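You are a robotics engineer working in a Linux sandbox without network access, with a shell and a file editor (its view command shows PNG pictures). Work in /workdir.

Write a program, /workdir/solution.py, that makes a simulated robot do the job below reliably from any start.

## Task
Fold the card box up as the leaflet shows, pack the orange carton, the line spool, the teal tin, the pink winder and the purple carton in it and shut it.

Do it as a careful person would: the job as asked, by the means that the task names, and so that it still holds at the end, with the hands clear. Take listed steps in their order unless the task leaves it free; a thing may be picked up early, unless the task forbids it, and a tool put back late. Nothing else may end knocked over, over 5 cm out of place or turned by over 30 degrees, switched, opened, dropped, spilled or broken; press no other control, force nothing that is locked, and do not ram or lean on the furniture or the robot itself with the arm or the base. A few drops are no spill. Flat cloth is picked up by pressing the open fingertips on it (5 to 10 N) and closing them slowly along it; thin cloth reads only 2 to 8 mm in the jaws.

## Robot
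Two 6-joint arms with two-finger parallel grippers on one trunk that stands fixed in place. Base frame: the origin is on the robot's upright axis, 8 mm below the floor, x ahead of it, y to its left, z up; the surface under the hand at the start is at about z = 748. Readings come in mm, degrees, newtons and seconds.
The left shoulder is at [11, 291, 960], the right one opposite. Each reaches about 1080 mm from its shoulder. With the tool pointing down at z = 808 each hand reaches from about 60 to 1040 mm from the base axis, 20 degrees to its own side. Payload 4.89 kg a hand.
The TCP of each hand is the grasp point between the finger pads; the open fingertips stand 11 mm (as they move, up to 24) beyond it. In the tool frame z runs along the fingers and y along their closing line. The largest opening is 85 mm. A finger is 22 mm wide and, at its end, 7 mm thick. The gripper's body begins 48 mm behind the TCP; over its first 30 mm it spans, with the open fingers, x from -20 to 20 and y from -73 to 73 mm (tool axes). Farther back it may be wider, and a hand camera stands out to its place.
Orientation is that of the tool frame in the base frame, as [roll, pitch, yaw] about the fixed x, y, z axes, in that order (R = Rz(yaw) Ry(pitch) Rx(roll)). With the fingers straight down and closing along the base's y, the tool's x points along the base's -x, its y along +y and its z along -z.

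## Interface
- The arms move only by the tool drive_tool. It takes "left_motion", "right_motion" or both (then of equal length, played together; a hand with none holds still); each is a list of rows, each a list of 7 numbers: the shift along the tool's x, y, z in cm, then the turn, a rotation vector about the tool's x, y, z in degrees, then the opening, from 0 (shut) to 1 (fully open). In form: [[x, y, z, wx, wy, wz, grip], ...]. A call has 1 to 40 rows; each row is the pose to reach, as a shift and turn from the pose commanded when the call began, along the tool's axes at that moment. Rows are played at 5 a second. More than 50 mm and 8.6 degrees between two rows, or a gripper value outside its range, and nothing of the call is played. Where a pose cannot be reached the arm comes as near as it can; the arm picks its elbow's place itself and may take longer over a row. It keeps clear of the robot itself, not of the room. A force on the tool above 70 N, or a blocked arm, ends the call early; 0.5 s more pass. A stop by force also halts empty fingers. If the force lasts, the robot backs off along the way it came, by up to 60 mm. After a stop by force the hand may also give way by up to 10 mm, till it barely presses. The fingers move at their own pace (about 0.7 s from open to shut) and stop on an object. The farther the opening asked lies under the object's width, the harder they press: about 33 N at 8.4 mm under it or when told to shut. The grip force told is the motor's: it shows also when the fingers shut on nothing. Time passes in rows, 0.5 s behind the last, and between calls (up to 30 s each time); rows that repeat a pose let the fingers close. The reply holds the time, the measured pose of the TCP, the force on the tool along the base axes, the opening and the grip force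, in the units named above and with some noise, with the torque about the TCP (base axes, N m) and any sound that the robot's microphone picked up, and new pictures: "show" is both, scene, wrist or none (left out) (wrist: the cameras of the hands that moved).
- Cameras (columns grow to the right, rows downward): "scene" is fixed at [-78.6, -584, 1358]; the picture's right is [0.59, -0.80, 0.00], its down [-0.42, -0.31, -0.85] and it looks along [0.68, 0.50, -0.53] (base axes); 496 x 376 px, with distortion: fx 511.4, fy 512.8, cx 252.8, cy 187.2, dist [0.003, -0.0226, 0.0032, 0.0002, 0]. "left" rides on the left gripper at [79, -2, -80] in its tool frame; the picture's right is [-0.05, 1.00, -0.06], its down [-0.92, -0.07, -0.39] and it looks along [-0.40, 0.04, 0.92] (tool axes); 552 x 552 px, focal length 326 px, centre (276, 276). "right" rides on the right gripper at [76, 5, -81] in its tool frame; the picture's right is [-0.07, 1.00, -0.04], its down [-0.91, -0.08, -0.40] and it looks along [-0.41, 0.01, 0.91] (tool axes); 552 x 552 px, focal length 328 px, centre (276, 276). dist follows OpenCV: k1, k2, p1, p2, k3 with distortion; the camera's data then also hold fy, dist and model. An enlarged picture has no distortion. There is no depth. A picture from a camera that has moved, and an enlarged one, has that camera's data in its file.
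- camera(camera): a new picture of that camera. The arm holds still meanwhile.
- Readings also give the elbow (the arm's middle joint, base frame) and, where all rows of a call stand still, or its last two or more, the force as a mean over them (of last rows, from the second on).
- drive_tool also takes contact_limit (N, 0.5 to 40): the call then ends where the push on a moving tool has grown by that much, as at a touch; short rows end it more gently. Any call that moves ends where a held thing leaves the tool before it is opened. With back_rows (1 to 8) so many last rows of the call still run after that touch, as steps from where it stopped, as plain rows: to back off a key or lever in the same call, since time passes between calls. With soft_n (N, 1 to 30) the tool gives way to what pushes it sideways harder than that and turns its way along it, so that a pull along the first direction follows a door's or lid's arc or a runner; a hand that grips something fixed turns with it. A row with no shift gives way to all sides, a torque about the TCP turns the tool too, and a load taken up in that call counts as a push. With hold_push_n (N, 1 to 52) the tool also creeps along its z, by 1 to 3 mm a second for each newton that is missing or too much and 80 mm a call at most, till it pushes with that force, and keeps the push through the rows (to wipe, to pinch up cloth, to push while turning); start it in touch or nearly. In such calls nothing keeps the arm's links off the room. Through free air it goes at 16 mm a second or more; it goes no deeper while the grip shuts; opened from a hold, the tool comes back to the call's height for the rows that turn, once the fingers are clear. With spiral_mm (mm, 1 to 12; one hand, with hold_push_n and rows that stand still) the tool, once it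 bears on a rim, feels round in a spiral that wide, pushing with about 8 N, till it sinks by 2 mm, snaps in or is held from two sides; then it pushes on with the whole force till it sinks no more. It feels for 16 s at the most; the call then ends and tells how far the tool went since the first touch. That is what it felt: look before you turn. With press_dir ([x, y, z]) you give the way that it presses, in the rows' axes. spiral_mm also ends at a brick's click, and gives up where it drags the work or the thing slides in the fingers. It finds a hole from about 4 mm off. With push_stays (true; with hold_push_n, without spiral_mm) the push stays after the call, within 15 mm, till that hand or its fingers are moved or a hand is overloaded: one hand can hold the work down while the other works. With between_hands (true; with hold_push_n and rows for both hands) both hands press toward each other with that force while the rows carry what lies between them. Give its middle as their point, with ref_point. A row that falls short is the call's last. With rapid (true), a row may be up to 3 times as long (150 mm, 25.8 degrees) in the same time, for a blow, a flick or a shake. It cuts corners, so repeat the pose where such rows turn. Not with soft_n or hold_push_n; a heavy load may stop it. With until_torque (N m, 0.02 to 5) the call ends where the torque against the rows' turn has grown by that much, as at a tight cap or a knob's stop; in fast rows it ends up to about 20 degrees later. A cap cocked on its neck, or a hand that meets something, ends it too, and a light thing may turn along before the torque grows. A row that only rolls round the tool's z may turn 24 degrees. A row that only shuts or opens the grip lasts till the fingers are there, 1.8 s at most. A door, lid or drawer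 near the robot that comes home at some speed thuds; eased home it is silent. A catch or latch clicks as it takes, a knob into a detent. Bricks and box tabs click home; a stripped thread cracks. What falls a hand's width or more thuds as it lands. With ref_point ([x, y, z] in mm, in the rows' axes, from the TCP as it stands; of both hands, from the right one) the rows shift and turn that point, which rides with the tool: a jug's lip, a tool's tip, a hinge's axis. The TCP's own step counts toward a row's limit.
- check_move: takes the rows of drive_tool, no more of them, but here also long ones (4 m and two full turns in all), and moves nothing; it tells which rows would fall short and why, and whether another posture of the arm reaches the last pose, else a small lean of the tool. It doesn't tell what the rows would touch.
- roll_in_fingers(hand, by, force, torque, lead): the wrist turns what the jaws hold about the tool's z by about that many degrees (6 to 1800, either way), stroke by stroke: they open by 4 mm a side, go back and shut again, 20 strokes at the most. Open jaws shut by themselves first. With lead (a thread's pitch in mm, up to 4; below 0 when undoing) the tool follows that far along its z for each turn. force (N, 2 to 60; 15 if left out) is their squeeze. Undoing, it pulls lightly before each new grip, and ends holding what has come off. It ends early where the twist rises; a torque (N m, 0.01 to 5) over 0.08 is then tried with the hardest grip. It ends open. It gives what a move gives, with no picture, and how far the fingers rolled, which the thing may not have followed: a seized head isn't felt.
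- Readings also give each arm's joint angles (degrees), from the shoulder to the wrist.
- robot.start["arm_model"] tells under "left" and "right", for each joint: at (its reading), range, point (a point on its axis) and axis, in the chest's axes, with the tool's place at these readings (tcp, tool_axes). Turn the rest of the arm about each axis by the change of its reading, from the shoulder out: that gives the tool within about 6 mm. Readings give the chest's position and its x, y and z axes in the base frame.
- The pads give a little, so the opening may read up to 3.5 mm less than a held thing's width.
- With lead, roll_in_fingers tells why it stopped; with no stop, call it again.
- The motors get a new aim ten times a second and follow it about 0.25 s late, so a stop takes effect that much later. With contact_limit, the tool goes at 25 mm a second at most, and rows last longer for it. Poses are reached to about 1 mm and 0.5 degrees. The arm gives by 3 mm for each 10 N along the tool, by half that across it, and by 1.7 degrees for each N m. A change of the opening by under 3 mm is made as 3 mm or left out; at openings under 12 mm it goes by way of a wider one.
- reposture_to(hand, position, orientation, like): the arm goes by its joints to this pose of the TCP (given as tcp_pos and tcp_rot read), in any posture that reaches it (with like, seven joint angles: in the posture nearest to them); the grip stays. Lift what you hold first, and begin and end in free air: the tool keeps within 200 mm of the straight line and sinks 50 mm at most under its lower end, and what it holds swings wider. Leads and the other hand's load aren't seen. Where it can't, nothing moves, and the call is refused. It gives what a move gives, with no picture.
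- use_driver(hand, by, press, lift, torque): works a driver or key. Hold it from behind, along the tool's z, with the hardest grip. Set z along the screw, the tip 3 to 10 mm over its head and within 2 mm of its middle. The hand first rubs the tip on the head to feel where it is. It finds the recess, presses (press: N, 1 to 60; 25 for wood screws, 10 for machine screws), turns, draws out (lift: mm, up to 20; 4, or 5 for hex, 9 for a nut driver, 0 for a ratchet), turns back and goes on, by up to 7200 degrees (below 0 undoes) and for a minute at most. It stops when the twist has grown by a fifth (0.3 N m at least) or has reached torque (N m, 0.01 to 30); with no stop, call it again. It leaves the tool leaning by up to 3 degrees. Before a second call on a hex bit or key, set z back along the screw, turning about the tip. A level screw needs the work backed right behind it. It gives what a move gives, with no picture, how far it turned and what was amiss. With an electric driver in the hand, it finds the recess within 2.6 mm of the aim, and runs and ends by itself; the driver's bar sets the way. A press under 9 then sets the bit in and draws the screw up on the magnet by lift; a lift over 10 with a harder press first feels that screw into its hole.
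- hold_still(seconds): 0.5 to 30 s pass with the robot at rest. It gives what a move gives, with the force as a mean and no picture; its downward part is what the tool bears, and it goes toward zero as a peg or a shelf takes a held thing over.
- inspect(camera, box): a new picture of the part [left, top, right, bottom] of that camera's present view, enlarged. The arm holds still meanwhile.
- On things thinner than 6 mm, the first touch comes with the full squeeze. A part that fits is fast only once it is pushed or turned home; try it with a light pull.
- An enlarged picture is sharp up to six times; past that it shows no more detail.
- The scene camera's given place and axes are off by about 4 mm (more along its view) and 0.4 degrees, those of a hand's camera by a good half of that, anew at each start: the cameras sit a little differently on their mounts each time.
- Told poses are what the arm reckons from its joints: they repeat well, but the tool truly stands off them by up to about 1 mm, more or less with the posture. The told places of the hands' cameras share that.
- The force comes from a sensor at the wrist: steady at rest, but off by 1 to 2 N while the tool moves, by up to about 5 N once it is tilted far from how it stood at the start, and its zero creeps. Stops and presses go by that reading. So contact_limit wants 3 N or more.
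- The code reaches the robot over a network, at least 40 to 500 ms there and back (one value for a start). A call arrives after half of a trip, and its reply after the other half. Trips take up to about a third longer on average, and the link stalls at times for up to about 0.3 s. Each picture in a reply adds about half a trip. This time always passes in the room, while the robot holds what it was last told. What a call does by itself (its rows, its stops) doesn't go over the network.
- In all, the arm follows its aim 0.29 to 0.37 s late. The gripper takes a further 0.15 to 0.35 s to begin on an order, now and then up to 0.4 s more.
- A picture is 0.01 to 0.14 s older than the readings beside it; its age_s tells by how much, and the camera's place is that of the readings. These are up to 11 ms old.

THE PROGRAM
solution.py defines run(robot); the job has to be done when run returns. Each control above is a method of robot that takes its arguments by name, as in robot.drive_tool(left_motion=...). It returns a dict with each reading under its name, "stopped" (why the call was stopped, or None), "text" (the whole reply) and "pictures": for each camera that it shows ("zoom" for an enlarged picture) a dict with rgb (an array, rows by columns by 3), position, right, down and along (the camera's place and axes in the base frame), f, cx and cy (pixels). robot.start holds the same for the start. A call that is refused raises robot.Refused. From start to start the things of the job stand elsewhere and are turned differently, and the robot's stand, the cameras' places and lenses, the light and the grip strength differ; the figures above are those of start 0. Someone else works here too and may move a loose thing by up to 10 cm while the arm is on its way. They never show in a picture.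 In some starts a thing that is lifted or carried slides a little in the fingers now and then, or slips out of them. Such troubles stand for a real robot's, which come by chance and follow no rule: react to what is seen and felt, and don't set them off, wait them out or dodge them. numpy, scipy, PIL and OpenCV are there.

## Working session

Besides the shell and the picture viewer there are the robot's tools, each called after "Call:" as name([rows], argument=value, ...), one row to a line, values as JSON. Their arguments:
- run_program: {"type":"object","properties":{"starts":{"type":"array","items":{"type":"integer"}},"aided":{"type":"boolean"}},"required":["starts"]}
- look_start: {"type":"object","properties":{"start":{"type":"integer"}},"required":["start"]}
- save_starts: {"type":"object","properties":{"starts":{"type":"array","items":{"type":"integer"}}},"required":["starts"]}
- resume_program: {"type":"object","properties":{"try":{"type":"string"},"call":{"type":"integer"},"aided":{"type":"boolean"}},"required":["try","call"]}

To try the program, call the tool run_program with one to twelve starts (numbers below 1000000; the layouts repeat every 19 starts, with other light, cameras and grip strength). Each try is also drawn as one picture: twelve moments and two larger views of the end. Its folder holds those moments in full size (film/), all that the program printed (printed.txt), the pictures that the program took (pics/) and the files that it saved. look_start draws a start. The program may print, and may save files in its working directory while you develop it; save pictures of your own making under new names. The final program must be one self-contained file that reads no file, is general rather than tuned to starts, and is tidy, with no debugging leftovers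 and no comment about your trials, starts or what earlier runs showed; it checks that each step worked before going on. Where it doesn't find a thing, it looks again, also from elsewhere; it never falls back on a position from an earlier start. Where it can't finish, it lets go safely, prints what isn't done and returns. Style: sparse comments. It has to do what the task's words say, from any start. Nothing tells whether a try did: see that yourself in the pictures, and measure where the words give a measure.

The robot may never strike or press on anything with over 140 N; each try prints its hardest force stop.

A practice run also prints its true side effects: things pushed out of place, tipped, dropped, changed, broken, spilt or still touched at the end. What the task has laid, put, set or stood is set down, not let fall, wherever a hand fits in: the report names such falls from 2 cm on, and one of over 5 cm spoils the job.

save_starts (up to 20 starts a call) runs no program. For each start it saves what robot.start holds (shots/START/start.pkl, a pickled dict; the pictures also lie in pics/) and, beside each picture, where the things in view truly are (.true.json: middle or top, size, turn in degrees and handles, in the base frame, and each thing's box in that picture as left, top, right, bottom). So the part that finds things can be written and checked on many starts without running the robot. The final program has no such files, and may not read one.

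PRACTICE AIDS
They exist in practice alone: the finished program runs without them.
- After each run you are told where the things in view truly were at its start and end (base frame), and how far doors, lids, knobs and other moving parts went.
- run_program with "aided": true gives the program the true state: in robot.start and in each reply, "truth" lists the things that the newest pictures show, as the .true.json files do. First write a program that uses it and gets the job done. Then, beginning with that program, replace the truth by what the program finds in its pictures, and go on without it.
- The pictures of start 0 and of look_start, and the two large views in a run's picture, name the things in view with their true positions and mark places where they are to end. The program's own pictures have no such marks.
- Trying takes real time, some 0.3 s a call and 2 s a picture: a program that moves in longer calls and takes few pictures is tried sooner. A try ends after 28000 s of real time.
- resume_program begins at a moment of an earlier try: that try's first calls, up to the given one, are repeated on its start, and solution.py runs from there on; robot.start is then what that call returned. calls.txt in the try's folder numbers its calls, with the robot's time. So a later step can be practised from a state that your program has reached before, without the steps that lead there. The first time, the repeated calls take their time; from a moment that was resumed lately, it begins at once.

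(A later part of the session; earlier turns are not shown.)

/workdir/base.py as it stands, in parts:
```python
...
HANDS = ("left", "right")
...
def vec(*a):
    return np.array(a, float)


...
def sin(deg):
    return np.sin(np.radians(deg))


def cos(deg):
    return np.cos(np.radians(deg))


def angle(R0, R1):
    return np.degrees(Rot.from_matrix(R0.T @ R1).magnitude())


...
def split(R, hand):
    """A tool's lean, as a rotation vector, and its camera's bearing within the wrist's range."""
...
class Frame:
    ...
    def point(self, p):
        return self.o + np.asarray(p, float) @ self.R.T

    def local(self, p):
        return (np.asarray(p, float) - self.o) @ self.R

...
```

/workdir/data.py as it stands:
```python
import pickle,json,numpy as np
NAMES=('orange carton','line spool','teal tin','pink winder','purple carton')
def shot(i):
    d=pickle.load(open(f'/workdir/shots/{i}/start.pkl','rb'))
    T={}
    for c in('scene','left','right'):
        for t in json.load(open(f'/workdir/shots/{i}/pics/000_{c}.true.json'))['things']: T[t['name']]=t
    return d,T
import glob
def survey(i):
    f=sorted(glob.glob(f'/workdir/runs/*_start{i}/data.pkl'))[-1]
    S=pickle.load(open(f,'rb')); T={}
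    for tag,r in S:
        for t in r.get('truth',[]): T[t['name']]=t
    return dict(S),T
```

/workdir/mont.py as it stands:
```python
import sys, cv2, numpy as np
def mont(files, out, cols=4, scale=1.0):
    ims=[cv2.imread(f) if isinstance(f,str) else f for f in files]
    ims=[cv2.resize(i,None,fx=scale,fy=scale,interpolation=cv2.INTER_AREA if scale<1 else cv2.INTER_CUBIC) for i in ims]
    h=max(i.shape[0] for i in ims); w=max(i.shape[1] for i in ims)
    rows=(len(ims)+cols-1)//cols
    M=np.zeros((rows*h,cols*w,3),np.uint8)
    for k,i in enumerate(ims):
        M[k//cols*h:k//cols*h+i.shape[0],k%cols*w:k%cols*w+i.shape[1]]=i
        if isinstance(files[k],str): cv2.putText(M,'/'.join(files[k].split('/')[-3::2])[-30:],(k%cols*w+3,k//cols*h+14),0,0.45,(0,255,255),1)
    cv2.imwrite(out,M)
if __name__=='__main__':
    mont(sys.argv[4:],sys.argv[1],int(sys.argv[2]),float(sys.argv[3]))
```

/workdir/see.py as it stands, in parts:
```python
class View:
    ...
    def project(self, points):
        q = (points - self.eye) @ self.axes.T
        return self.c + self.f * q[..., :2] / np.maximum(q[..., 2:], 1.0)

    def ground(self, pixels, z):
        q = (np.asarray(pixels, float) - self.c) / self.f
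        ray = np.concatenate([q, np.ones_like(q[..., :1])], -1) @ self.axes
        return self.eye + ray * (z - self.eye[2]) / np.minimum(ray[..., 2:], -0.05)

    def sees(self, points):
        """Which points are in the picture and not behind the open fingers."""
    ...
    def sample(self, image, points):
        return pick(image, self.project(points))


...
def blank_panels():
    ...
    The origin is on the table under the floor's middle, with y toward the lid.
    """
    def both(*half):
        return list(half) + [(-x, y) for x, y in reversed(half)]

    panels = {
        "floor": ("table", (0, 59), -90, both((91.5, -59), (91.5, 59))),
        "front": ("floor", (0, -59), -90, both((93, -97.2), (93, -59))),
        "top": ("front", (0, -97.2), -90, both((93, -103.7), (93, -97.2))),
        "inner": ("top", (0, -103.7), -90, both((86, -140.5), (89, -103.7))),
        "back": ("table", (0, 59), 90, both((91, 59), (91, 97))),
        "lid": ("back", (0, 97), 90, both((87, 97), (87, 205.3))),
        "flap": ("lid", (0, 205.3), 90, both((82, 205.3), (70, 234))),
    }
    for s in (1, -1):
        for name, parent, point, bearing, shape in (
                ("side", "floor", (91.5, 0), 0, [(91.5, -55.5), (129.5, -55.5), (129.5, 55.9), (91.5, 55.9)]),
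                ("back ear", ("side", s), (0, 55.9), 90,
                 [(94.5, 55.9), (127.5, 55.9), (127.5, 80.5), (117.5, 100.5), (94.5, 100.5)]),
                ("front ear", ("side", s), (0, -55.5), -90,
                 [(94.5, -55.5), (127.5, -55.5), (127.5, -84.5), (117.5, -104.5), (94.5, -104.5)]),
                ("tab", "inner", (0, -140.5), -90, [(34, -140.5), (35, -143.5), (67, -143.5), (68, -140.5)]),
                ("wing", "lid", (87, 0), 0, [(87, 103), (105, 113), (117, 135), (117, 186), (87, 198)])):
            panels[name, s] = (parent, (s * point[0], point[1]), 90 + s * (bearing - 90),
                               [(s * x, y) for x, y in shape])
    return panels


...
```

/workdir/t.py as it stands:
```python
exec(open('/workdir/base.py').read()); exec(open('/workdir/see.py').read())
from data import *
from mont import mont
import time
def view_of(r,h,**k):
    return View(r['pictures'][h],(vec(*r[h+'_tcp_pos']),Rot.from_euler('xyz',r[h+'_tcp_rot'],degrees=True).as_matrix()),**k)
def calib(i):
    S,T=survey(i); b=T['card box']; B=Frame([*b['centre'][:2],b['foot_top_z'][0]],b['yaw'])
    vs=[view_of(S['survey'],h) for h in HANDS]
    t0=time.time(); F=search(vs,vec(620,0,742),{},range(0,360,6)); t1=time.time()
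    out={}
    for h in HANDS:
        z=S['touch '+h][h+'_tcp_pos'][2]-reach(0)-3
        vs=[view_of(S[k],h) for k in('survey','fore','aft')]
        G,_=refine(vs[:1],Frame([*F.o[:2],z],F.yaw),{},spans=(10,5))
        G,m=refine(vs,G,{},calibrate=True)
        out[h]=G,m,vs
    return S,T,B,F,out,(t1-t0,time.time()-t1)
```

View /workdir/v/a.png

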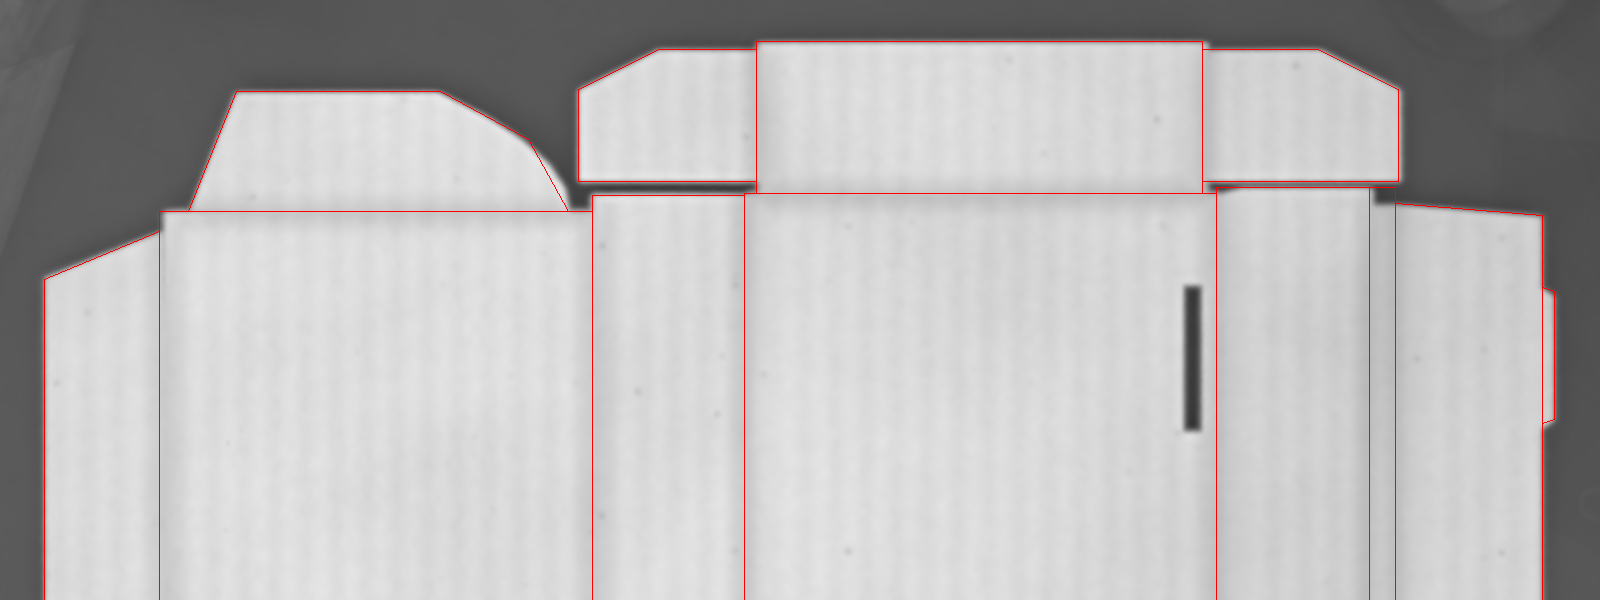

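```bash
cd /workdir && python3 - <<'E'
s=open('see.py').read()
s=s.replace('both((93, -103.7), (93, -97.2))','both((89, -103.7), (89, -97.2))').replace('both((86, -140.5), (89, -103.7))','both((86, -140.5), (88.5, -103.7))')
s=s.replace('(117.5, -104.5), (94.5, -104.5)','(117.5, -105), (94.5, -105)').replace('[(34, -140.5), (35, -143.5), (67, -143.5), (68, -140.5)]','[(32, -140.5), (35, -143.5), (65.5, -143.5), (68.5, -140.5)]')
s=s.replace('''("wing", "lid", (87, 0), 0, [(87, 103), (105, 113), (117, 135), (117, 186), (87, 198)])''','''("wing", "lid", (87, 0), 0,
                 [(87, 102.3), (96, 105.3), (104, 113.2), (111, 123.5), (117, 135), (117, 186), (87, 198)])''')
open('see.py','w').write(s)
E
cat > things.py <<'E'


SIZES = {"orange carton": (92, 26, 20), "line spool": (50, 50, 18), "teal tin": (42, 42, 20),
         "pink winder": (70, 20, 19), "purple carton": (46, 34, 20)}
ORANGE, SPOOL, TIN, WINDER, PURPLE = SIZES
HUES = {ORANGE: (20, 17), WINDER: (330, 23), PURPLE: (270, 33)}
LABEL_SHARE = 0.7


class Thing:
    """A thing to pack: the middle of its foot, the bearing of its length, its size against the usual one."""

    def __init__(self, name, foot, yaw, scale, doubt=0.0):
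        self.name, self.foot, self.yaw, self.scale, self.doubt = name, foot, yaw, scale, doubt
        self.length, self.width = SIZES[name][0] * scale, SIZES[name][1] * scale
        self.round = name in (SPOOL, TIN)
        self.radius = self.width / 2 if self.round else np.hypot(self.length, self.width) / 2

    def gap(self, points):
        """The distance of points from the thing's outline."""
        q = abs(Frame(self.foot, self.yaw).local(points)[..., :2])
        if self.round:
            return np.linalg.norm(q, axis=-1) - self.radius
        return np.linalg.norm(np.maximum(q - vec(self.length, self.width) / 2, 0), axis=-1)


def blobs(mask):
    contours, tree = cv2.findContours(np.uint8(mask), cv2.RETR_CCOMP, cv2.CHAIN_APPROX_SIMPLE)
    for k, contour in enumerate(contours):
        if tree[0, k, 3] < 0 and len(contour) > 3:
            hull = cv2.convexHull(contour)[:, 0]
            if 100 < cv2.contourArea(hull) < 40000:
                spread = hull[:, None] + 0.4 * np.array([(1, 0), (0, 1), (-1, 0), (0, -1)])
                yield cv2.convexHull(np.float32(spread.reshape(-1, 2)))[:, 0]


def rectangle(points):
    centre, (a, b), yaw = cv2.minAreaRect(np.float32(points[:, :2]))
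    return centre, max(a, b), min(a, b), yaw + 90 * (b > a)


def coloured_things(view, z):
    hue, saturation, value = cv2.split(cv2.cvtColor(cv2.blur(np.float32(view.rgb), (3, 3)), cv2.COLOR_RGB2HSV))
    for name, (middle, spread) in HUES.items():
        length, width, height = SIZES[name]
        mask = (abs((hue - middle + 180) % 360 - 180) < spread) & (saturation > (0.5 if name == ORANGE else 0.3))
        mask = cv2.morphologyEx(np.uint8(mask & (saturation * value > 16)), cv2.MORPH_CLOSE, np.ones((5, 5), np.uint8))
        for hull in blobs(mask):
            top, bottom = view.ground(hull, z + height), view.ground(hull, z)
            area, foot = cv2.intersectConvexConvex(np.float32(top[:, :2]), np.float32(bottom[:, :2]))
            if area > 0.5 * length * width and view.sees(top).all():
                centre, a, b, yaw = rectangle(foot[:, 0])
                doubt = max(abs(a / length - 1) / 0.18, abs(b - width * a / length) / 6, (1 - area / (a * b)) / 0.25)
                yield Thing(name, vec(*centre, z), yaw, a / length, doubt)


def round_things(view, z):
    """The spool and the tin, by their white labels and the rims around these."""
    rgb = np.float32(view.rgb)
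    for level in range(60, 250, 10):
        for hull in blobs(view.grey > level):
            edge = view.ground(hull, z + 19)
            centre, a, b, _ = rectangle(edge)
            if not (23 < b and a < 43 and a < 1.18 * b and view.sees(edge).all()):
                continue
            turn = np.arange(0, 360, 15)
            rings = vec(*centre, z + 19) + np.c_[cos(turn), sin(turn), 0 * turn] * vec(0.38, 0.61)[:, None, None] * a
            inside, around = view.sample(rgb, rings)
            label, rim = np.percentile(inside, 70, axis=0) + 1, np.median(around, axis=0) + 1
            contrast = label.min() - rim.min()
            if contrast < 0.15 * label.min() or (around.min(1) < level).mean() < 0.9:
                continue
            red, green, blue = rim / label
            name = TIN if red < 0.8 * green else SPOOL
            if green < 0.8 * max(red, blue):
                continue
            edge = view.ground(hull, z + SIZES[name][2])
            centre, a, b, _ = rectangle(edge)
            scale = (a + b) / 2 / LABEL_SHARE / SIZES[name][0]
            fill = cv2.contourArea(np.float32(edge[:, :2])) / (np.pi / 4 * a * b)
            doubt = max(abs(scale - 1) / 0.18, abs(fill - 1) / 0.08) * 0.7 + abs(level - rim.min() - contrast / 2) / contrast
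            yield Thing(name, vec(*centre, z), 0.0, scale, doubt / 0.8)


def find_things(views, z):
    found = {}
    for view in views:
        for thing in (*coloured_things(view, z), *round_things(view, z)):
            rank = thing.doubt + np.linalg.norm(thing.foot - view.eye) / 300
            if thing.doubt < 1 and rank < found.get(thing.name, (np.inf,))[0]:
                found[thing.name] = rank, thing
    return {name: thing for name, (_, thing) in found.items()}
E
sed -i "1s|\$|; exec(open('/workdir/things.py').read())|" t.py
cat > tt.py <<'E'
from t import *
np.set_printoptions(precision=1,suppress=True,linewidth=200)
CAL=pickle.load(open('cal.pkl','rb'))
def err(th,t):
    y=t['yaw']+(90 if th.name==WINDER else 0); L,W=max(t['size'][:2]),min(t['size'][:2])
    return [*Frame(t['centre'],y).local(th.foot)[:2],0 if th.round else (th.yaw-y+90)%180-90,th.length-L,th.doubt*10]
for mode in('survey','close','start'):
    E={n:[] for n in NAMES}; miss=[]; t0=time.time()
    for i in range(60 if mode=='start' else 12):
        if mode=='start':
            d,T=shot(i); z=T['card box']['foot_top_z'][0]
            for h in HANDS:
                v=view_of(d,h); f=find_things([v],z)
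                for n in NAMES:
                    if n in f: E[n].append(err(f[n],T[n]))
                    if n in f and np.abs(E[n][-1][:2]).max()>10: print('wrong',i,h,n,v.project(f[n].foot)); E[n].pop()
                    if n not in f and n in T and v.sees(vec(*T[n]['centre'])+(SIZES[n][0]/2+12)*np.array([X,-X,Y,-Y])).all(): miss.append((i,h,n))
            continue
        S,T=survey(i); z=CAL[i]['left'][0][2]
        if mode=='survey': f=find_things([view_of(S['survey'],h,mount=CAL[i][h][2]) for h in HANDS],z)
        for n in NAMES:
            if mode=='close':
                h=list(S[n]['pictures'])[0]; f=find_things([view_of(S[n],h,mount=CAL[i][h][2])],CAL[i][h][0][2])
            if n in f: E[n].append(err(f[n],T[n]))
            else: miss.append((i,n))
    print(mode,miss,time.time()-t0)
    for n in NAMES: a=np.array(E[n]); print('  ',n,len(a),a.mean(0),a.std(0),abs(a).max(0))
E
python3 tt.py
```

```text
survey [(1, 'purple carton'), (3, 'teal tin'), (3, 'purple carton'), (4, 'purple carton'), (8, 'purple carton'), (9, 'purple carton'), (10, 'orange carton'), (10, 'purple carton'), (11, 'orange carton')] 2.1446821689605713
   orange carton 10 [-0.  -0.6 -0.5  2.   5.3] [0.8 2.3 1.9 0.8 2.3] [1.2 7.3 6.  3.3 8.8]
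   line spool 12 [ 0.1 -0.   0.  -1.8  2.2] [0.6 0.7 0.  0.8 1.1] [1.3 1.6 0.  2.7 4.7]
   teal tin 11 [ 0.2  0.1  0.  -1.2  3.8] [0.5 0.6 0.  0.8 1.4] [0.8 1.3 0.  2.5 5.6]
   pink winder 12 [-0.1 -0.4 -0.1 -0.5  5.3] [0.6 0.7 0.4 1.5 1.2] [1.1 1.7 0.8 4.3 7. ]
   purple carton 6 [-0.  -0.4 -0.5  1.4  3.7] [1.2 0.7 0.9 1.3 1.6] [2.1 1.5 2.4 3.3 5.6]
close [(1, 'purple carton'), (10, 'teal tin'), (10, 'purple carton')] 3.8249802589416504
   orange carton 12 [ 0.2 -0.  -0.   0.1  3. ] [0.6 0.3 0.4 0.9 1. ] [1.2 0.7 0.8 1.6 4.7]
   line spool 12 [ 0.1  0.1  0.  -2.9  2.5] [0.3 0.4 0.  0.5 1.5] [0.7 0.8 0.  3.6 6.1]
   teal tin 11 [-0.3  0.2  0.  -1.1  4. ] [0.5 1.2 0.  2.5 1.5] [0.9 3.  0.  6.5 6. ]
   pink winder 12 [-0.1 -0.4 -0.1 -0.7  3.5] [0.6 0.4 0.4 0.5 0.7] [1.4 0.9 0.8 1.7 5. ]
   purple carton 10 [-0.1  0.1  0.  -0.7  2.9] [0.8 0.5 0.5 1.1 1.4] [1.8 0.7 0.8 3.2 5. ]
wrong 24 right line spool [343.3 175.1]
wrong 25 right line spool [474.5 162.7]
wrong 27 right line spool [332.3 225.5]
wrong 30 right line spool [300.6 389.6]
wrong 34 right line spool [336.2 217.3]
wrong 50 right line spool [328.2 292.5]
wrong 52 right line spool [341.4 187.5]
start [(1, 'left', 'purple carton'), (10, 'left', 'purple carton'), (12, 'left', 'purple carton'), (13, 'right', 'purple carton'), (15, 'right', 'pink winder'), (15, 'right', 'purple carton'), (17, 'right', 'purple carton'), (18, 'left', 'orange carton'), (18, 'right', 'purple carton'), (27, 'right', 'pink winder'), (31, 'right', 'orange carton'), (32, 'right', 'purple carton'), (37, 'left', 'orange carton'), (37, 'right', 'purple carton'), (40, 'left', 'orange carton'), (50, 'left', 'pink winder'), (51, 'right', 'purple carton'), (53, 'right', 'purple carton'), (57, 'left', 'orange carton'), (58, 'right', 'pink winder')] 9.154014825820923
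   orange carton 43 [ 0.3  0.4 -0.3  1.2  3.2] [2.4 2.4 0.8 1.9 1.9] [5.7 6.3 4.7 5.  9.8]
   line spool 50 [ 0.2  0.2  0.  -1.8  2.7] [2.  2.  0.  0.8 1.4] [6.7 5.6 0.  3.3 7. ]
   teal tin 52 [-0.4  0.1  0.  -1.4  3.2] [1.9 2.3 0.  0.8 1.3] [4.4 4.9 0.  2.9 5.9]
   pink winder 45 [-0.3  0.3 -0.  -0.9  4.8] [1.8 2.  0.6 1.9 1.6] [4.4 6.4 1.6 6.3 9.4]
   purple carton 39 [ 0.3 -0.3 -0.1 -0.8  3.7] [2.3 2.1 0.6 2.2 1.7] [8.1 5.6 1.6 7.8 9.2]
```

```bash
cd /workdir && python3 - <<'E'
from t import *
ims=[]
def crop(v,p,r=45):
    u=v.project(vec(*p)).astype(int); im=cv2.copyMakeBorder(v.rgb,r,r,r,r,0)[u[1]:u[1]+2*r,u[0]:u[0]+2*r,::-1]
    ims.append(cv2.resize(im,(180,180),interpolation=cv2.INTER_NEAREST))
for i,n in [(1, 'purple carton'), (3, 'teal tin'), (3, 'purple carton'), (4, 'purple carton'), (8, 'purple carton'), (9, 'purple carton'), (10, 'orange carton'), (11, 'orange carton')]:
    S,T=survey(i)
    for h in HANDS: crop(view_of(S['survey'],h),T[n]['centre'])
for i,n in [(1, 'purple carton'), (10, 'teal tin'), (10, 'purple carton'),(4,'teal tin')]:
    S,T=survey(i); crop(view_of(S[n],list(S[n]['pictures'])[0]),T[n]['centre'],70)
for i,h,n in [(1, 'left', 'purple carton'), (10, 'left', 'purple carton'), (12, 'left', 'purple carton'), (13, 'right', 'purple carton'), (15, 'right', 'pink winder'), (15, 'right', 'purple carton'), (17, 'right', 'purple carton'), (18, 'left', 'orange carton'), (18, 'right', 'purple carton'), (27, 'right', 'pink winder'), (31, 'right', 'orange carton'), (32, 'right', 'purple carton'), (37, 'left', 'orange carton'), (37, 'right', 'purple carton'), (40, 'left', 'orange carton'), (50, 'left', 'pink winder'), (51, 'right', 'purple carton'), (53, 'right', 'purple carton'), (57, 'left', 'orange carton'), (58, 'right', 'pink winder')]+[(i,'right',TIN)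 for i in(24,25,27,30,34,50,52)]:
    d,T=shot(i); crop(view_of(d,h),T[n]['centre'])
mont(ims,'v/a.png',10,1)
E
```

```text
Traceback (most recent call last):
  File "<stdin>", line 12, in <module>
  File "<stdin>", line 5, in crop
cv2.error: OpenCV(4.12.0) /io/opencv/modules/imgproc/src/resize.cpp:4208: error: (-215:Assertion failed) !ssize.empty() in function 'resize'
```

View /workdir/v/a.png

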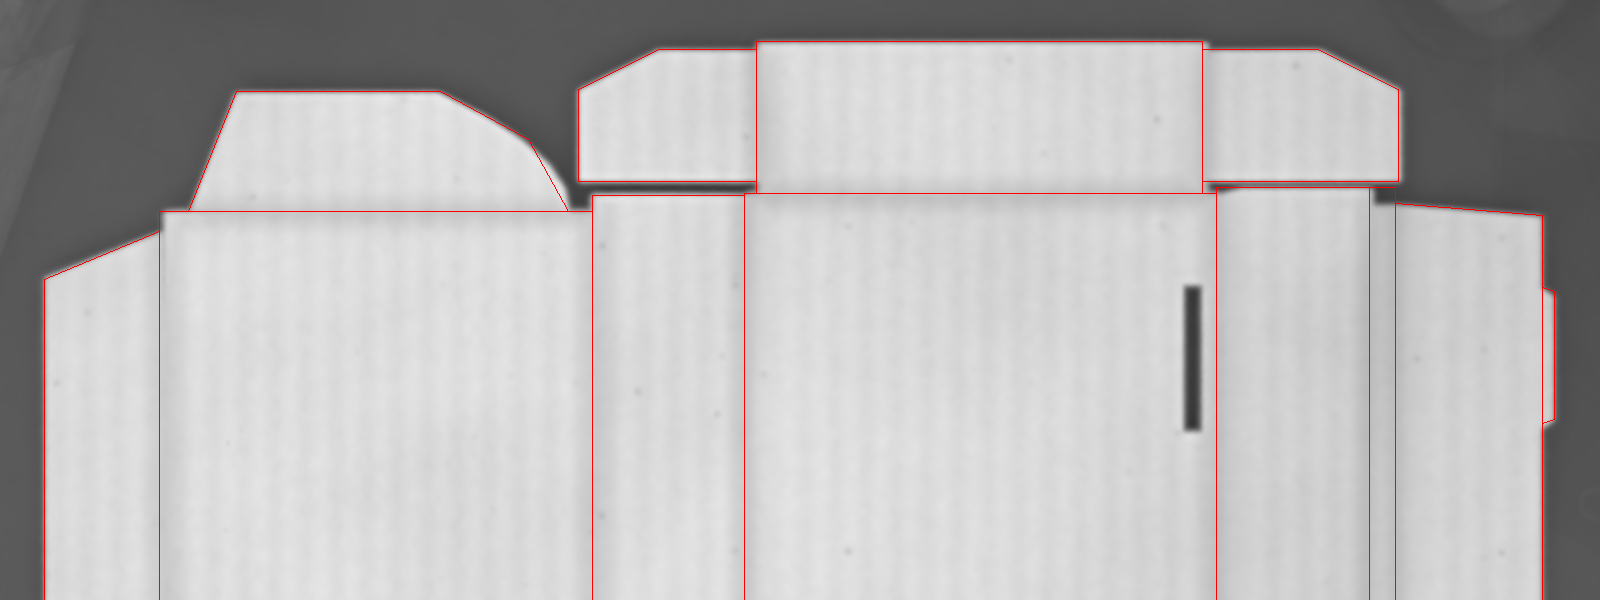

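```bash
cd /workdir && cat >> t.py <<'E'
def crop(v,p,r=45):
    u=v.project(vec(*p)); im=cv2.getRectSubPix(v.rgb,(2*r,2*r),tuple(np.clip(u.round(),0,551)+.5))[...,::-1]
    return cv2.resize(im,(160,160),interpolation=cv2.INTER_NEAREST)
E
python3 - <<'E'
from t import *
ims=[]
for i,n in [(1, 'purple carton'), (3, 'teal tin'), (3, 'purple carton'), (4, 'purple carton'), (8, 'purple carton'), (9, 'purple carton'), (10, 'orange carton'), (11, 'orange carton')]:
    S,T=survey(i)
    for h in HANDS: ims.append(crop(view_of(S['survey'],h),T[n]['centre']))
for i,n in [(1, 'purple carton'), (10, 'teal tin'), (10, 'purple carton'),(4,'teal tin')]:
    S,T=survey(i); ims.append(crop(view_of(S[n],list(S[n]['pictures'])[0]),T[n]['centre'],70))
for i,h,n in [(1, 'left', 'purple carton'), (10, 'left', 'purple carton'), (12, 'left', 'purple carton'), (13, 'right', 'purple carton'), (15, 'right', 'pink winder'), (15, 'right', 'purple carton'), (17, 'right', 'purple carton'), (18, 'left', 'orange carton'), (18, 'right', 'purple carton'), (27, 'right', 'pink winder'), (31, 'right', 'orange carton'), (32, 'right', 'purple carton'), (37, 'left', 'orange carton'), (37, 'right', 'purple carton'), (40, 'left', 'orange carton'), (50, 'left', 'pink winder'), (51, 'right', 'purple carton'), (53, 'right', 'purple carton'), (57, 'left', 'orange carton'), (58, 'right', 'pink winder')]+[(i,'right',TIN) for i in(24,25,27,30,34,50,52)]:
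    d,T=shot(i); ims.append(crop(view_of(d,h),T[n]['centre']))
mont(ims,'v/a.png',10,1)
E
```

```text
(no output)
```

View /workdir/v/a.png

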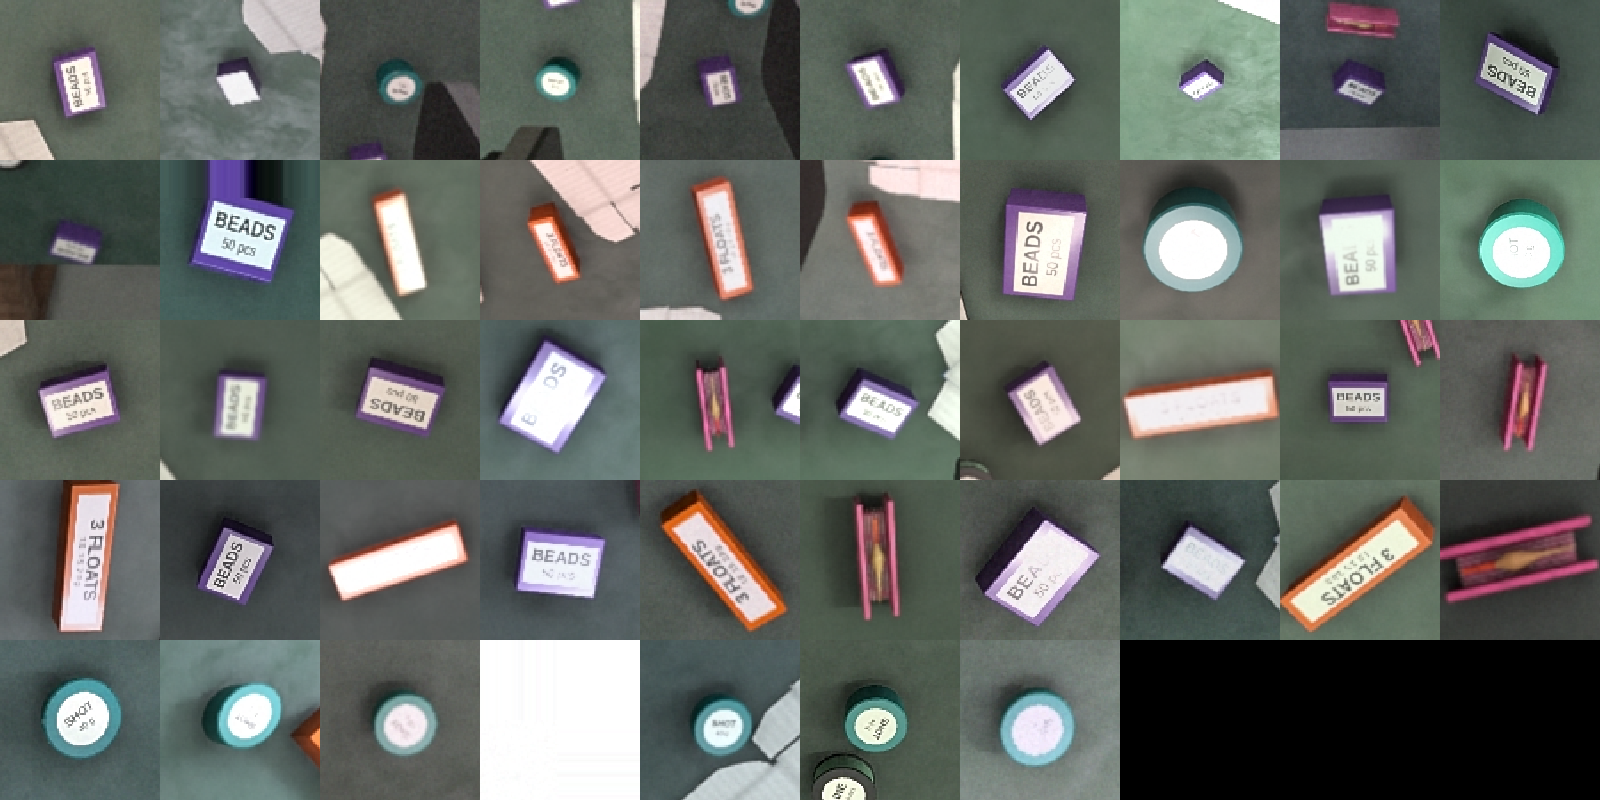

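```bash
cd /workdir && python3 - <<'E'
s=open('things.py').read()
a=s.index('def coloured_things'); b=s.index('def find_things')
s=s[:a]+'''def by_colour(view, z):
    """Things told by their coloured outline."""
    hue, saturation, value = cv2.split(cv2.cvtColor(np.float32(view.rgb), cv2.COLOR_RGB2HSV))
    for name, least in product((ORANGE, WINDER, PURPLE), (0.22, 0.35, 0.5)):
        length, width, height = SIZES[name]
        mask = has_hue(name, hue) & (saturation > least) & (saturation * value > 18)
        for hull in blobs(cv2.morphologyEx(np.uint8(mask), cv2.MORPH_CLOSE, np.ones((5, 5), np.uint8))):
            top, bottom = view.ground(hull, z + height), view.ground(hull, z)
            area, foot = cv2.intersectConvexConvex(np.float32(top[:, :2]), np.float32(bottom[:, :2]))
            if area > 0.5 * length * width and view.sees(top).all():
                centre, a, b, yaw = rectangle(foot[:, 0])
                doubt = np.linalg.norm([(a / length - 1) / 0.25, (b - width * a / length) / 7, (1 - area / (a * b)) / 0.3])
                yield Thing(name, vec(*centre, z), yaw, a / length, doubt)


def by_label(view, z):
    """Things told by their white label and the colour of the rim around it."""
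    rgb = np.float32(view.rgb)
    turn = np.arange(0, 360, 10)
    circle = np.c_[cos(turn), sin(turn), 0 * turn]
    square = circle / abs(circle).max(1, keepdims=True)
    for level in range(60, 255, 8):
        for hull, (name, (length, width)) in product(blobs(view.grey > level), LABELS.items()):
            edge = view.ground(hull, z + SIZES[name][2])
            centre, a, b, yaw = rectangle(edge)
            scale = (a + b) / (length + width)
            fill = cv2.contourArea(np.float32(edge[:, :2])) / (a * b) / (np.pi / 4 if length == width else 1)
            doubt = np.linalg.norm([(scale - 1) / 0.25, (b - width * scale) / 4, (fill - 1) / 0.17])
            if doubt > 1 or not view.sees(edge).all():
                continue
            sizes = np.array([vec(a, b, 0) / 2 - 2.2, vec(a, b, 0) / 2 + 2.2])
            rings = Frame([*centre, edge[0, 2]], yaw).point(sizes[:, None] * (circle if length == width else square))
            inside, around = view.sample(rgb, rings)
            label, rim = np.percentile(inside, 70, axis=0) + 1, np.median(around, axis=0) + 1
            contrast = label.min() - rim.min()
            hue, saturation, value = cv2.cvtColor(np.float32([[rim / label]]), cv2.COLOR_RGB2HSV)[0, 0]
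            fits = saturation < 0.2 and value < 0.75 if name == SPOOL else saturation > 0.14 and has_hue(name, hue)
            if fits and contrast > 0.15 * label.min() and (around.min(1) < level).mean() > 0.9:
                yield Thing(name, vec(*centre, z), yaw, scale, np.hypot(doubt, (level - rim.min()) / contrast * 2 - 1))


'''+s[b:]
s=s.replace('coloured_things','by_colour').replace('round_things','by_label')
s=s.replace('LABEL_SHARE = 0.7','LABELS = {ORANGE: (82, 18), SPOOL: (33.3, 33.3), TIN: (28.4, 28.4), PURPLE: (38, 26)}')
s=s.replace('PURPLE: (270, 33)}','PURPLE: (270, 33), TIN: (180, 35)}')
s=s.replace('def blobs','''def has_hue(name, hue):
    return abs(wrap(hue - HUES[name][0])) < HUES[name][1]


def blobs''')
open('things.py','w').write(s)
s=open('base.py').read()
s='from itertools import product\n\n'+s.replace('def angle(R0, R1):\n    return np.degrees(Rot.from_matrix(R0.T @ R1).magnitude())','def wrap(deg, period=360):\n    return (deg + period / 2) % period - period / 2')
open('base.py','w').write(s)
E
cat > tl.py <<'E'
from t import *
CAL=pickle.load(open('cal.pkl','rb'))
ims=[]
for n in NAMES:
    acc=[]
    for i in range(12):
        S,T=survey(i); h=list(S[n]['pictures'])[0]; v=view_of(S[n],h,mount=CAL[i][h][2]); t=T[n]
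        y=t['yaw']+(90 if n==WINDER else 0); k=max(t['size'][:2])/SIZES[n][0]
        gx,gy=np.meshgrid(np.arange(-55,55,.25),np.arange(-30,30,.25))
        acc.append(v.sample(np.float32(v.rgb),Frame([*t['centre'][:2],CAL[i][h][0][2]+t['size'][2]],y).point(np.dstack([gx*k,gy*k,0*gx]))))
    a=np.mean(acc,0); g=a.min(2); m=g>(np.percentile(g,97)+np.percentile(g,20))/2
    ys,xs=np.nonzero(m); print(n,np.ptp(xs)/4+.25,np.ptp(ys)/4+.25)
    m=(a[...,0]-a[...,1])>40
    if m.any(): ys,xs=np.nonzero(m); print('  red',np.ptp(xs)/4+.25,np.ptp(ys)/4+.25)
E
python3 tl.py; python3 tt.py
```

```text
orange carton 80.5 18.25
  red 93.25 26.5
line spool 33.5 33.5
teal tin 28.25 28.25
pink winder 89.75 60.0
  red 72.0 21.0
purple carton 40.5 23.75
survey [(3, 'teal tin'), (9, 'purple carton')] 3.6894924640655518
   orange carton 12 [-0.2  0.1 -0.   1.5  3.8] [0.8 0.7 0.4 2.3 1.8] [1.3 1.3 0.8 8.5 9. ]
   line spool 12 [ 0.1 -0.   0.   0.6  2.2] [0.5 0.7 0.  0.9 0.6] [1.  1.4 0.  2.4 3.3]
   teal tin 11 [ 0.1  0.   0.  -0.1  2.6] [0.5 0.6 0.  1.  0.9] [0.8 1.  0.  1.8 4.1]
   pink winder 12 [-0.1 -0.4 -0.2 -1.1  3.7] [0.7 0.9 0.3 1.7 1.1] [1.4 2.  0.7 5.2 5.6]
   purple carton 11 [-0.1  0.  -0.1  1.4  3.6] [1.1 0.8 1.3 1.6 2.2] [2.4 1.5 3.  4.1 9.7]
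close [] 6.313866853713989
   orange carton 12 [ 0.2  0.  -0.  -0.1  2.2] [0.6 0.3 0.4 0.9 1. ] [1.2 0.6 0.8 1.7 3.8]
   line spool 12 [ 0.1  0.   0.  -0.4  1.6] [0.3 0.5 0.  0.5 0.7] [0.7 0.8 0.  1.2 3.1]
   teal tin 12 [-0.3  0.1  0.   0.   2.9] [0.5 1.1 0.  1.8 2.2] [0.9 2.7 0.  5.8 9.6]
   pink winder 12 [-0.1 -0.4 -0.  -0.8  3.1] [0.6 0.3 0.4 0.4 0.8] [1.3 0.7 0.6 1.5 4.4]
   purple carton 12 [ 0.  -0.   0.1 -0.5  2.9] [0.6 0.6 0.5 0.8 2.2] [1.2 1.  1.1 1.8 7. ]
wrong 25 right line spool [474.1 163.7]
wrong 27 right line spool [332.5 225.5]
wrong 34 right line spool [335.5 217.2]
wrong 52 right line spool [342.3 186.2]
start [(15, 'right', 'purple carton'), (27, 'right', 'pink winder'), (50, 'left', 'pink winder'), (53, 'right', 'purple carton')] 17.11770462989807
   orange carton 51 [ 0.2  0.3 -0.1  1.3  2.6] [2.2 2.2 0.4 1.7 1.4] [5.4 6.1 1.6 5.5 8.6]
   line spool 52 [0.3 0.3 0.  0.4 2.1] [2.  2.  0.  0.8 0.7] [6.7 5.8 0.  2.2 3.9]
   teal tin 52 [-0.3  0.1  0.  -0.   2.2] [1.9 2.2 0.  0.8 0.8] [4.4 4.9 0.  1.9 3.5]
   pink winder 48 [-0.   0.2 -0.  -1.1  3.8] [2.1 2.1 0.5 2.  1.6] [5.  6.5 1.8 7.6 9.2]
   purple carton 48 [-0.1 -0.3  0.  -0.4  3. ] [2.4 2.2 0.7 2.2 1.7] [8.6 5.4 2.2 8.3 9.9]
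```

```bash
cd /workdir && sed -i 's/ORANGE: (82, 18), SPOOL: (33.3, 33.3), TIN: (28.4, 28.4), PURPLE: (38, 26)/ORANGE: (80.5, 18.2), SPOOL: (33.3, 33.3), TIN: (28.3, 28.3), PURPLE: (40.5, 23.8)/' things.py && python3 tt.py | grep -v '^   [olt]'; python3 - <<'E'
from t import *
ims=[]
for i in (25,27,34,52):
    d,T=shot(i); v=view_of(d,'right'); f=find_things([v],T['card box']['foot_top_z'][0]); ims.append(crop(v,f[SPOOL].foot+15*Z)); print(f[SPOOL].doubt,f[SPOOL].scale)
S,T=survey(3); v=view_of(S['survey'],'right'); print([(t.name,round(t.doubt,2)) for t in by_label(v,740) if t.name==TIN],v.sees(vec(*T[TIN]['centre'])))
S,T=survey(4); v=view_of(S[TIN],'right'); print([(t.name,round(t.doubt,2),round(t.scale,2)) for t in by_label(v,746) if t.name==TIN],T[TIN]['size'])
mont(ims,'v/a.png',10,1)
E
```

```text
survey [(3, 'teal tin'), (9, 'purple carton')] 3.1655421257019043
   pink winder 12 [-0.1 -0.4 -0.2 -1.1  3.7] [0.7 0.9 0.3 1.7 1.1] [1.4 2.  0.7 5.2 5.6]
   purple carton 11 [ 0.1 -0.   0.2  1.1  2.9] [0.6 0.8 1.  0.9 2.1] [1.4 1.1 3.  3.2 9.1]
close [] 5.897328615188599
   pink winder 12 [-0.1 -0.4 -0.  -0.8  3.1] [0.6 0.3 0.4 0.4 0.8] [1.3 0.7 0.6 1.5 4.4]
   purple carton 12 [ 0.  -0.1  0.1 -0.4  2.1] [0.6 0.6 0.5 0.8 1.5] [1.2 1.  1.1 1.8 7. ]
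wrong 25 right line spool [474.1 163.7]
wrong 27 right line spool [332.5 225.5]
wrong 34 right line spool [335.5 217.2]
wrong 52 right line spool [342.3 186.2]
start [(15, 'right', 'purple carton'), (27, 'right', 'pink winder'), (50, 'left', 'pink winder'), (53, 'right', 'purple carton')] 14.669287204742432
   pink winder 48 [-0.   0.2 -0.  -1.1  3.8] [2.1 2.1 0.5 2.  1.6] [5.  6.5 1.8 7.6 9.2]
   purple carton 48 [-0.  -0.3 -0.   0.3  2.3] [2.3 2.1 0.6 1.6 1.5] [7.4 5.9 2.2 5.3 8.6]
0.7760794833173379 1.1376953697777368
0.31806922469216997 1.0280480828729122
0.6516698286021638 1.1153164425411741
0.6347175220436069 1.1185014856470241
[] True
[('teal tin', np.float64(0.83), 1.14), ('teal tin', np.float64(0.73), 1.14), ('teal tin', np.float64(0.69), 0.97), ('teal tin', np.float64(0.58), 0.95), ('teal tin', np.float64(0.49), 0.94), ('teal tin', np.float64(0.4), 0.93), ('teal tin', np.float64(0.33), 0.93), ('teal tin', np.float64(0.3), 0.93), ('teal tin', np.float64(0.33), 0.93), ('teal tin', np.float64(0.4), 0.93), ('teal tin', np.float64(0.53), 0.92), ('teal tin', np.float64(0.63), 0.92), ('teal tin', np.float64(0.75), 0.92), ('teal tin', np.float64(0.92), 0.89), ('teal tin', np.float64(1.1), 0.85)] [39.0, 39.0, 19.0]
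```

View /workdir/v/a.png

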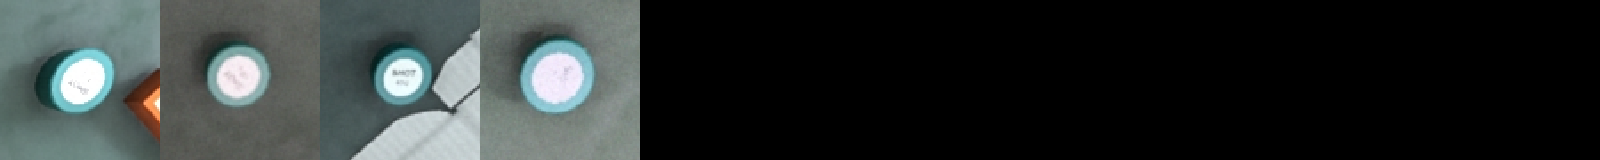

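```bash
cd /workdir && python3 - <<'E'
s=open('things.py').read()
s=s.replace('''            sizes = np.array([vec(a, b, 0) / 2 - 2.2, vec(a, b, 0) / 2 + 2.2])
''','''            sizes = np.array([vec(a, b, 0) / 4, vec(a, b, 0) / 2 - 2.2, vec(a, b, 0) / 2 + 2.2])
''').replace('inside, around = view.sample','core, inside, around = view.sample')
s=s.replace('''            if fits and contrast > 0.15 * label.min() and (around.min(1) < level).mean() > 0.9:''','''            even = label.min() > 0.88 * np.percentile(core.min(1), 70) and (around.min(1) < level).mean() > 0.9
            if fits and even and contrast > 0.15 * label.min():''')
s=s.replace('saturation > 0.14 and','saturation > 0.17 and').replace('saturation < 0.2 and','saturation < 0.23 and')
a=s.index('def find_things')
s=s[:a]+'''def find_things(views, z):
    sightings = [(thing.doubt + np.linalg.norm(thing.foot - view.eye) / 300, thing)
                 for view in views for thing in (*by_colour(view, z), *by_label(view, z)) if thing.doubt < 1]
    found = {}
    for _, thing in sorted(sightings, key=lambda sighting: sighting[0]):
        if thing.name not in found and all(other.gap(thing.foot) > 0 for other in found.values()):
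            found[thing.name] = thing
    return found
'''
open('things.py','w').write(s)
E
python3 tt.py | grep -v '^   [op]'; python3 - <<'E'
from t import *
S,T=survey(3); v=view_of(S['survey'],'right'); u=v.project(vec(*T[TIN]['centre'])+10*Z).astype(int); print(v.f)
for level in (90,120,150):
    for h in blobs(v.grey>level):
        if np.abs(h.mean(0)-u).max()<12: e=v.ground(h,760); print(level,rectangle(e),v.sees(e).all())
print(v.rgb[u[1],u[0]-14:u[0]-4].tolist())
E
```

```text
survey [(3, 'teal tin'), (9, 'purple carton')] 3.4823451042175293
   line spool 12 [ 0.1 -0.   0.   0.6  2.2] [0.5 0.7 0.  0.9 0.6] [1.  1.4 0.  2.4 3.3]
   teal tin 11 [ 0.1  0.   0.  -0.1  2.6] [0.5 0.6 0.  1.1 0.9] [0.8 1.3 0.  1.7 4. ]
close [(10, 'teal tin')] 6.0680224895477295
   line spool 12 [ 0.1  0.   0.  -0.4  1.6] [0.3 0.5 0.  0.5 0.7] [0.7 0.8 0.  1.2 3.1]
   teal tin 11 [-0.3 -0.1  0.  -0.3  2.2] [0.5 0.8 0.  0.4 0.8] [0.9 1.5 0.  1.4 3.3]
start [(15, 'right', 'purple carton'), (27, 'right', 'pink winder'), (50, 'left', 'pink winder'), (53, 'right', 'purple carton')] 16.062755346298218
   line spool 52 [0.3 0.3 0.  0.4 2.1] [2.  2.  0.  0.8 0.7] [6.7 5.8 0.  2.2 3.9]
   teal tin 52 [-0.3  0.1  0.   0.1  2.2] [1.9 2.3 0.  0.8 0.8] [4.4 4.9 0.  2.  3.4]
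327.7
90 ((783.8745727539062, -94.22799682617188), 33.236724853515625, 30.350168228149414, 47.06998825073242) False
120 ((783.4834594726562, -94.08104705810547), 29.746549606323242, 28.37569236755371, 2.216790199279785) False
150 ((783.9967041015625, -94.04949951171875), 28.474376678466797, 27.26666831970215, 126.76329803466797) False
[[87, 100, 89], [81, 96, 87], [79, 104, 96], [77, 120, 114], [80, 136, 131], [91, 144, 137], [159, 193, 183], [246, 255, 247], [255, 255, 248], [255, 255, 246]]
```

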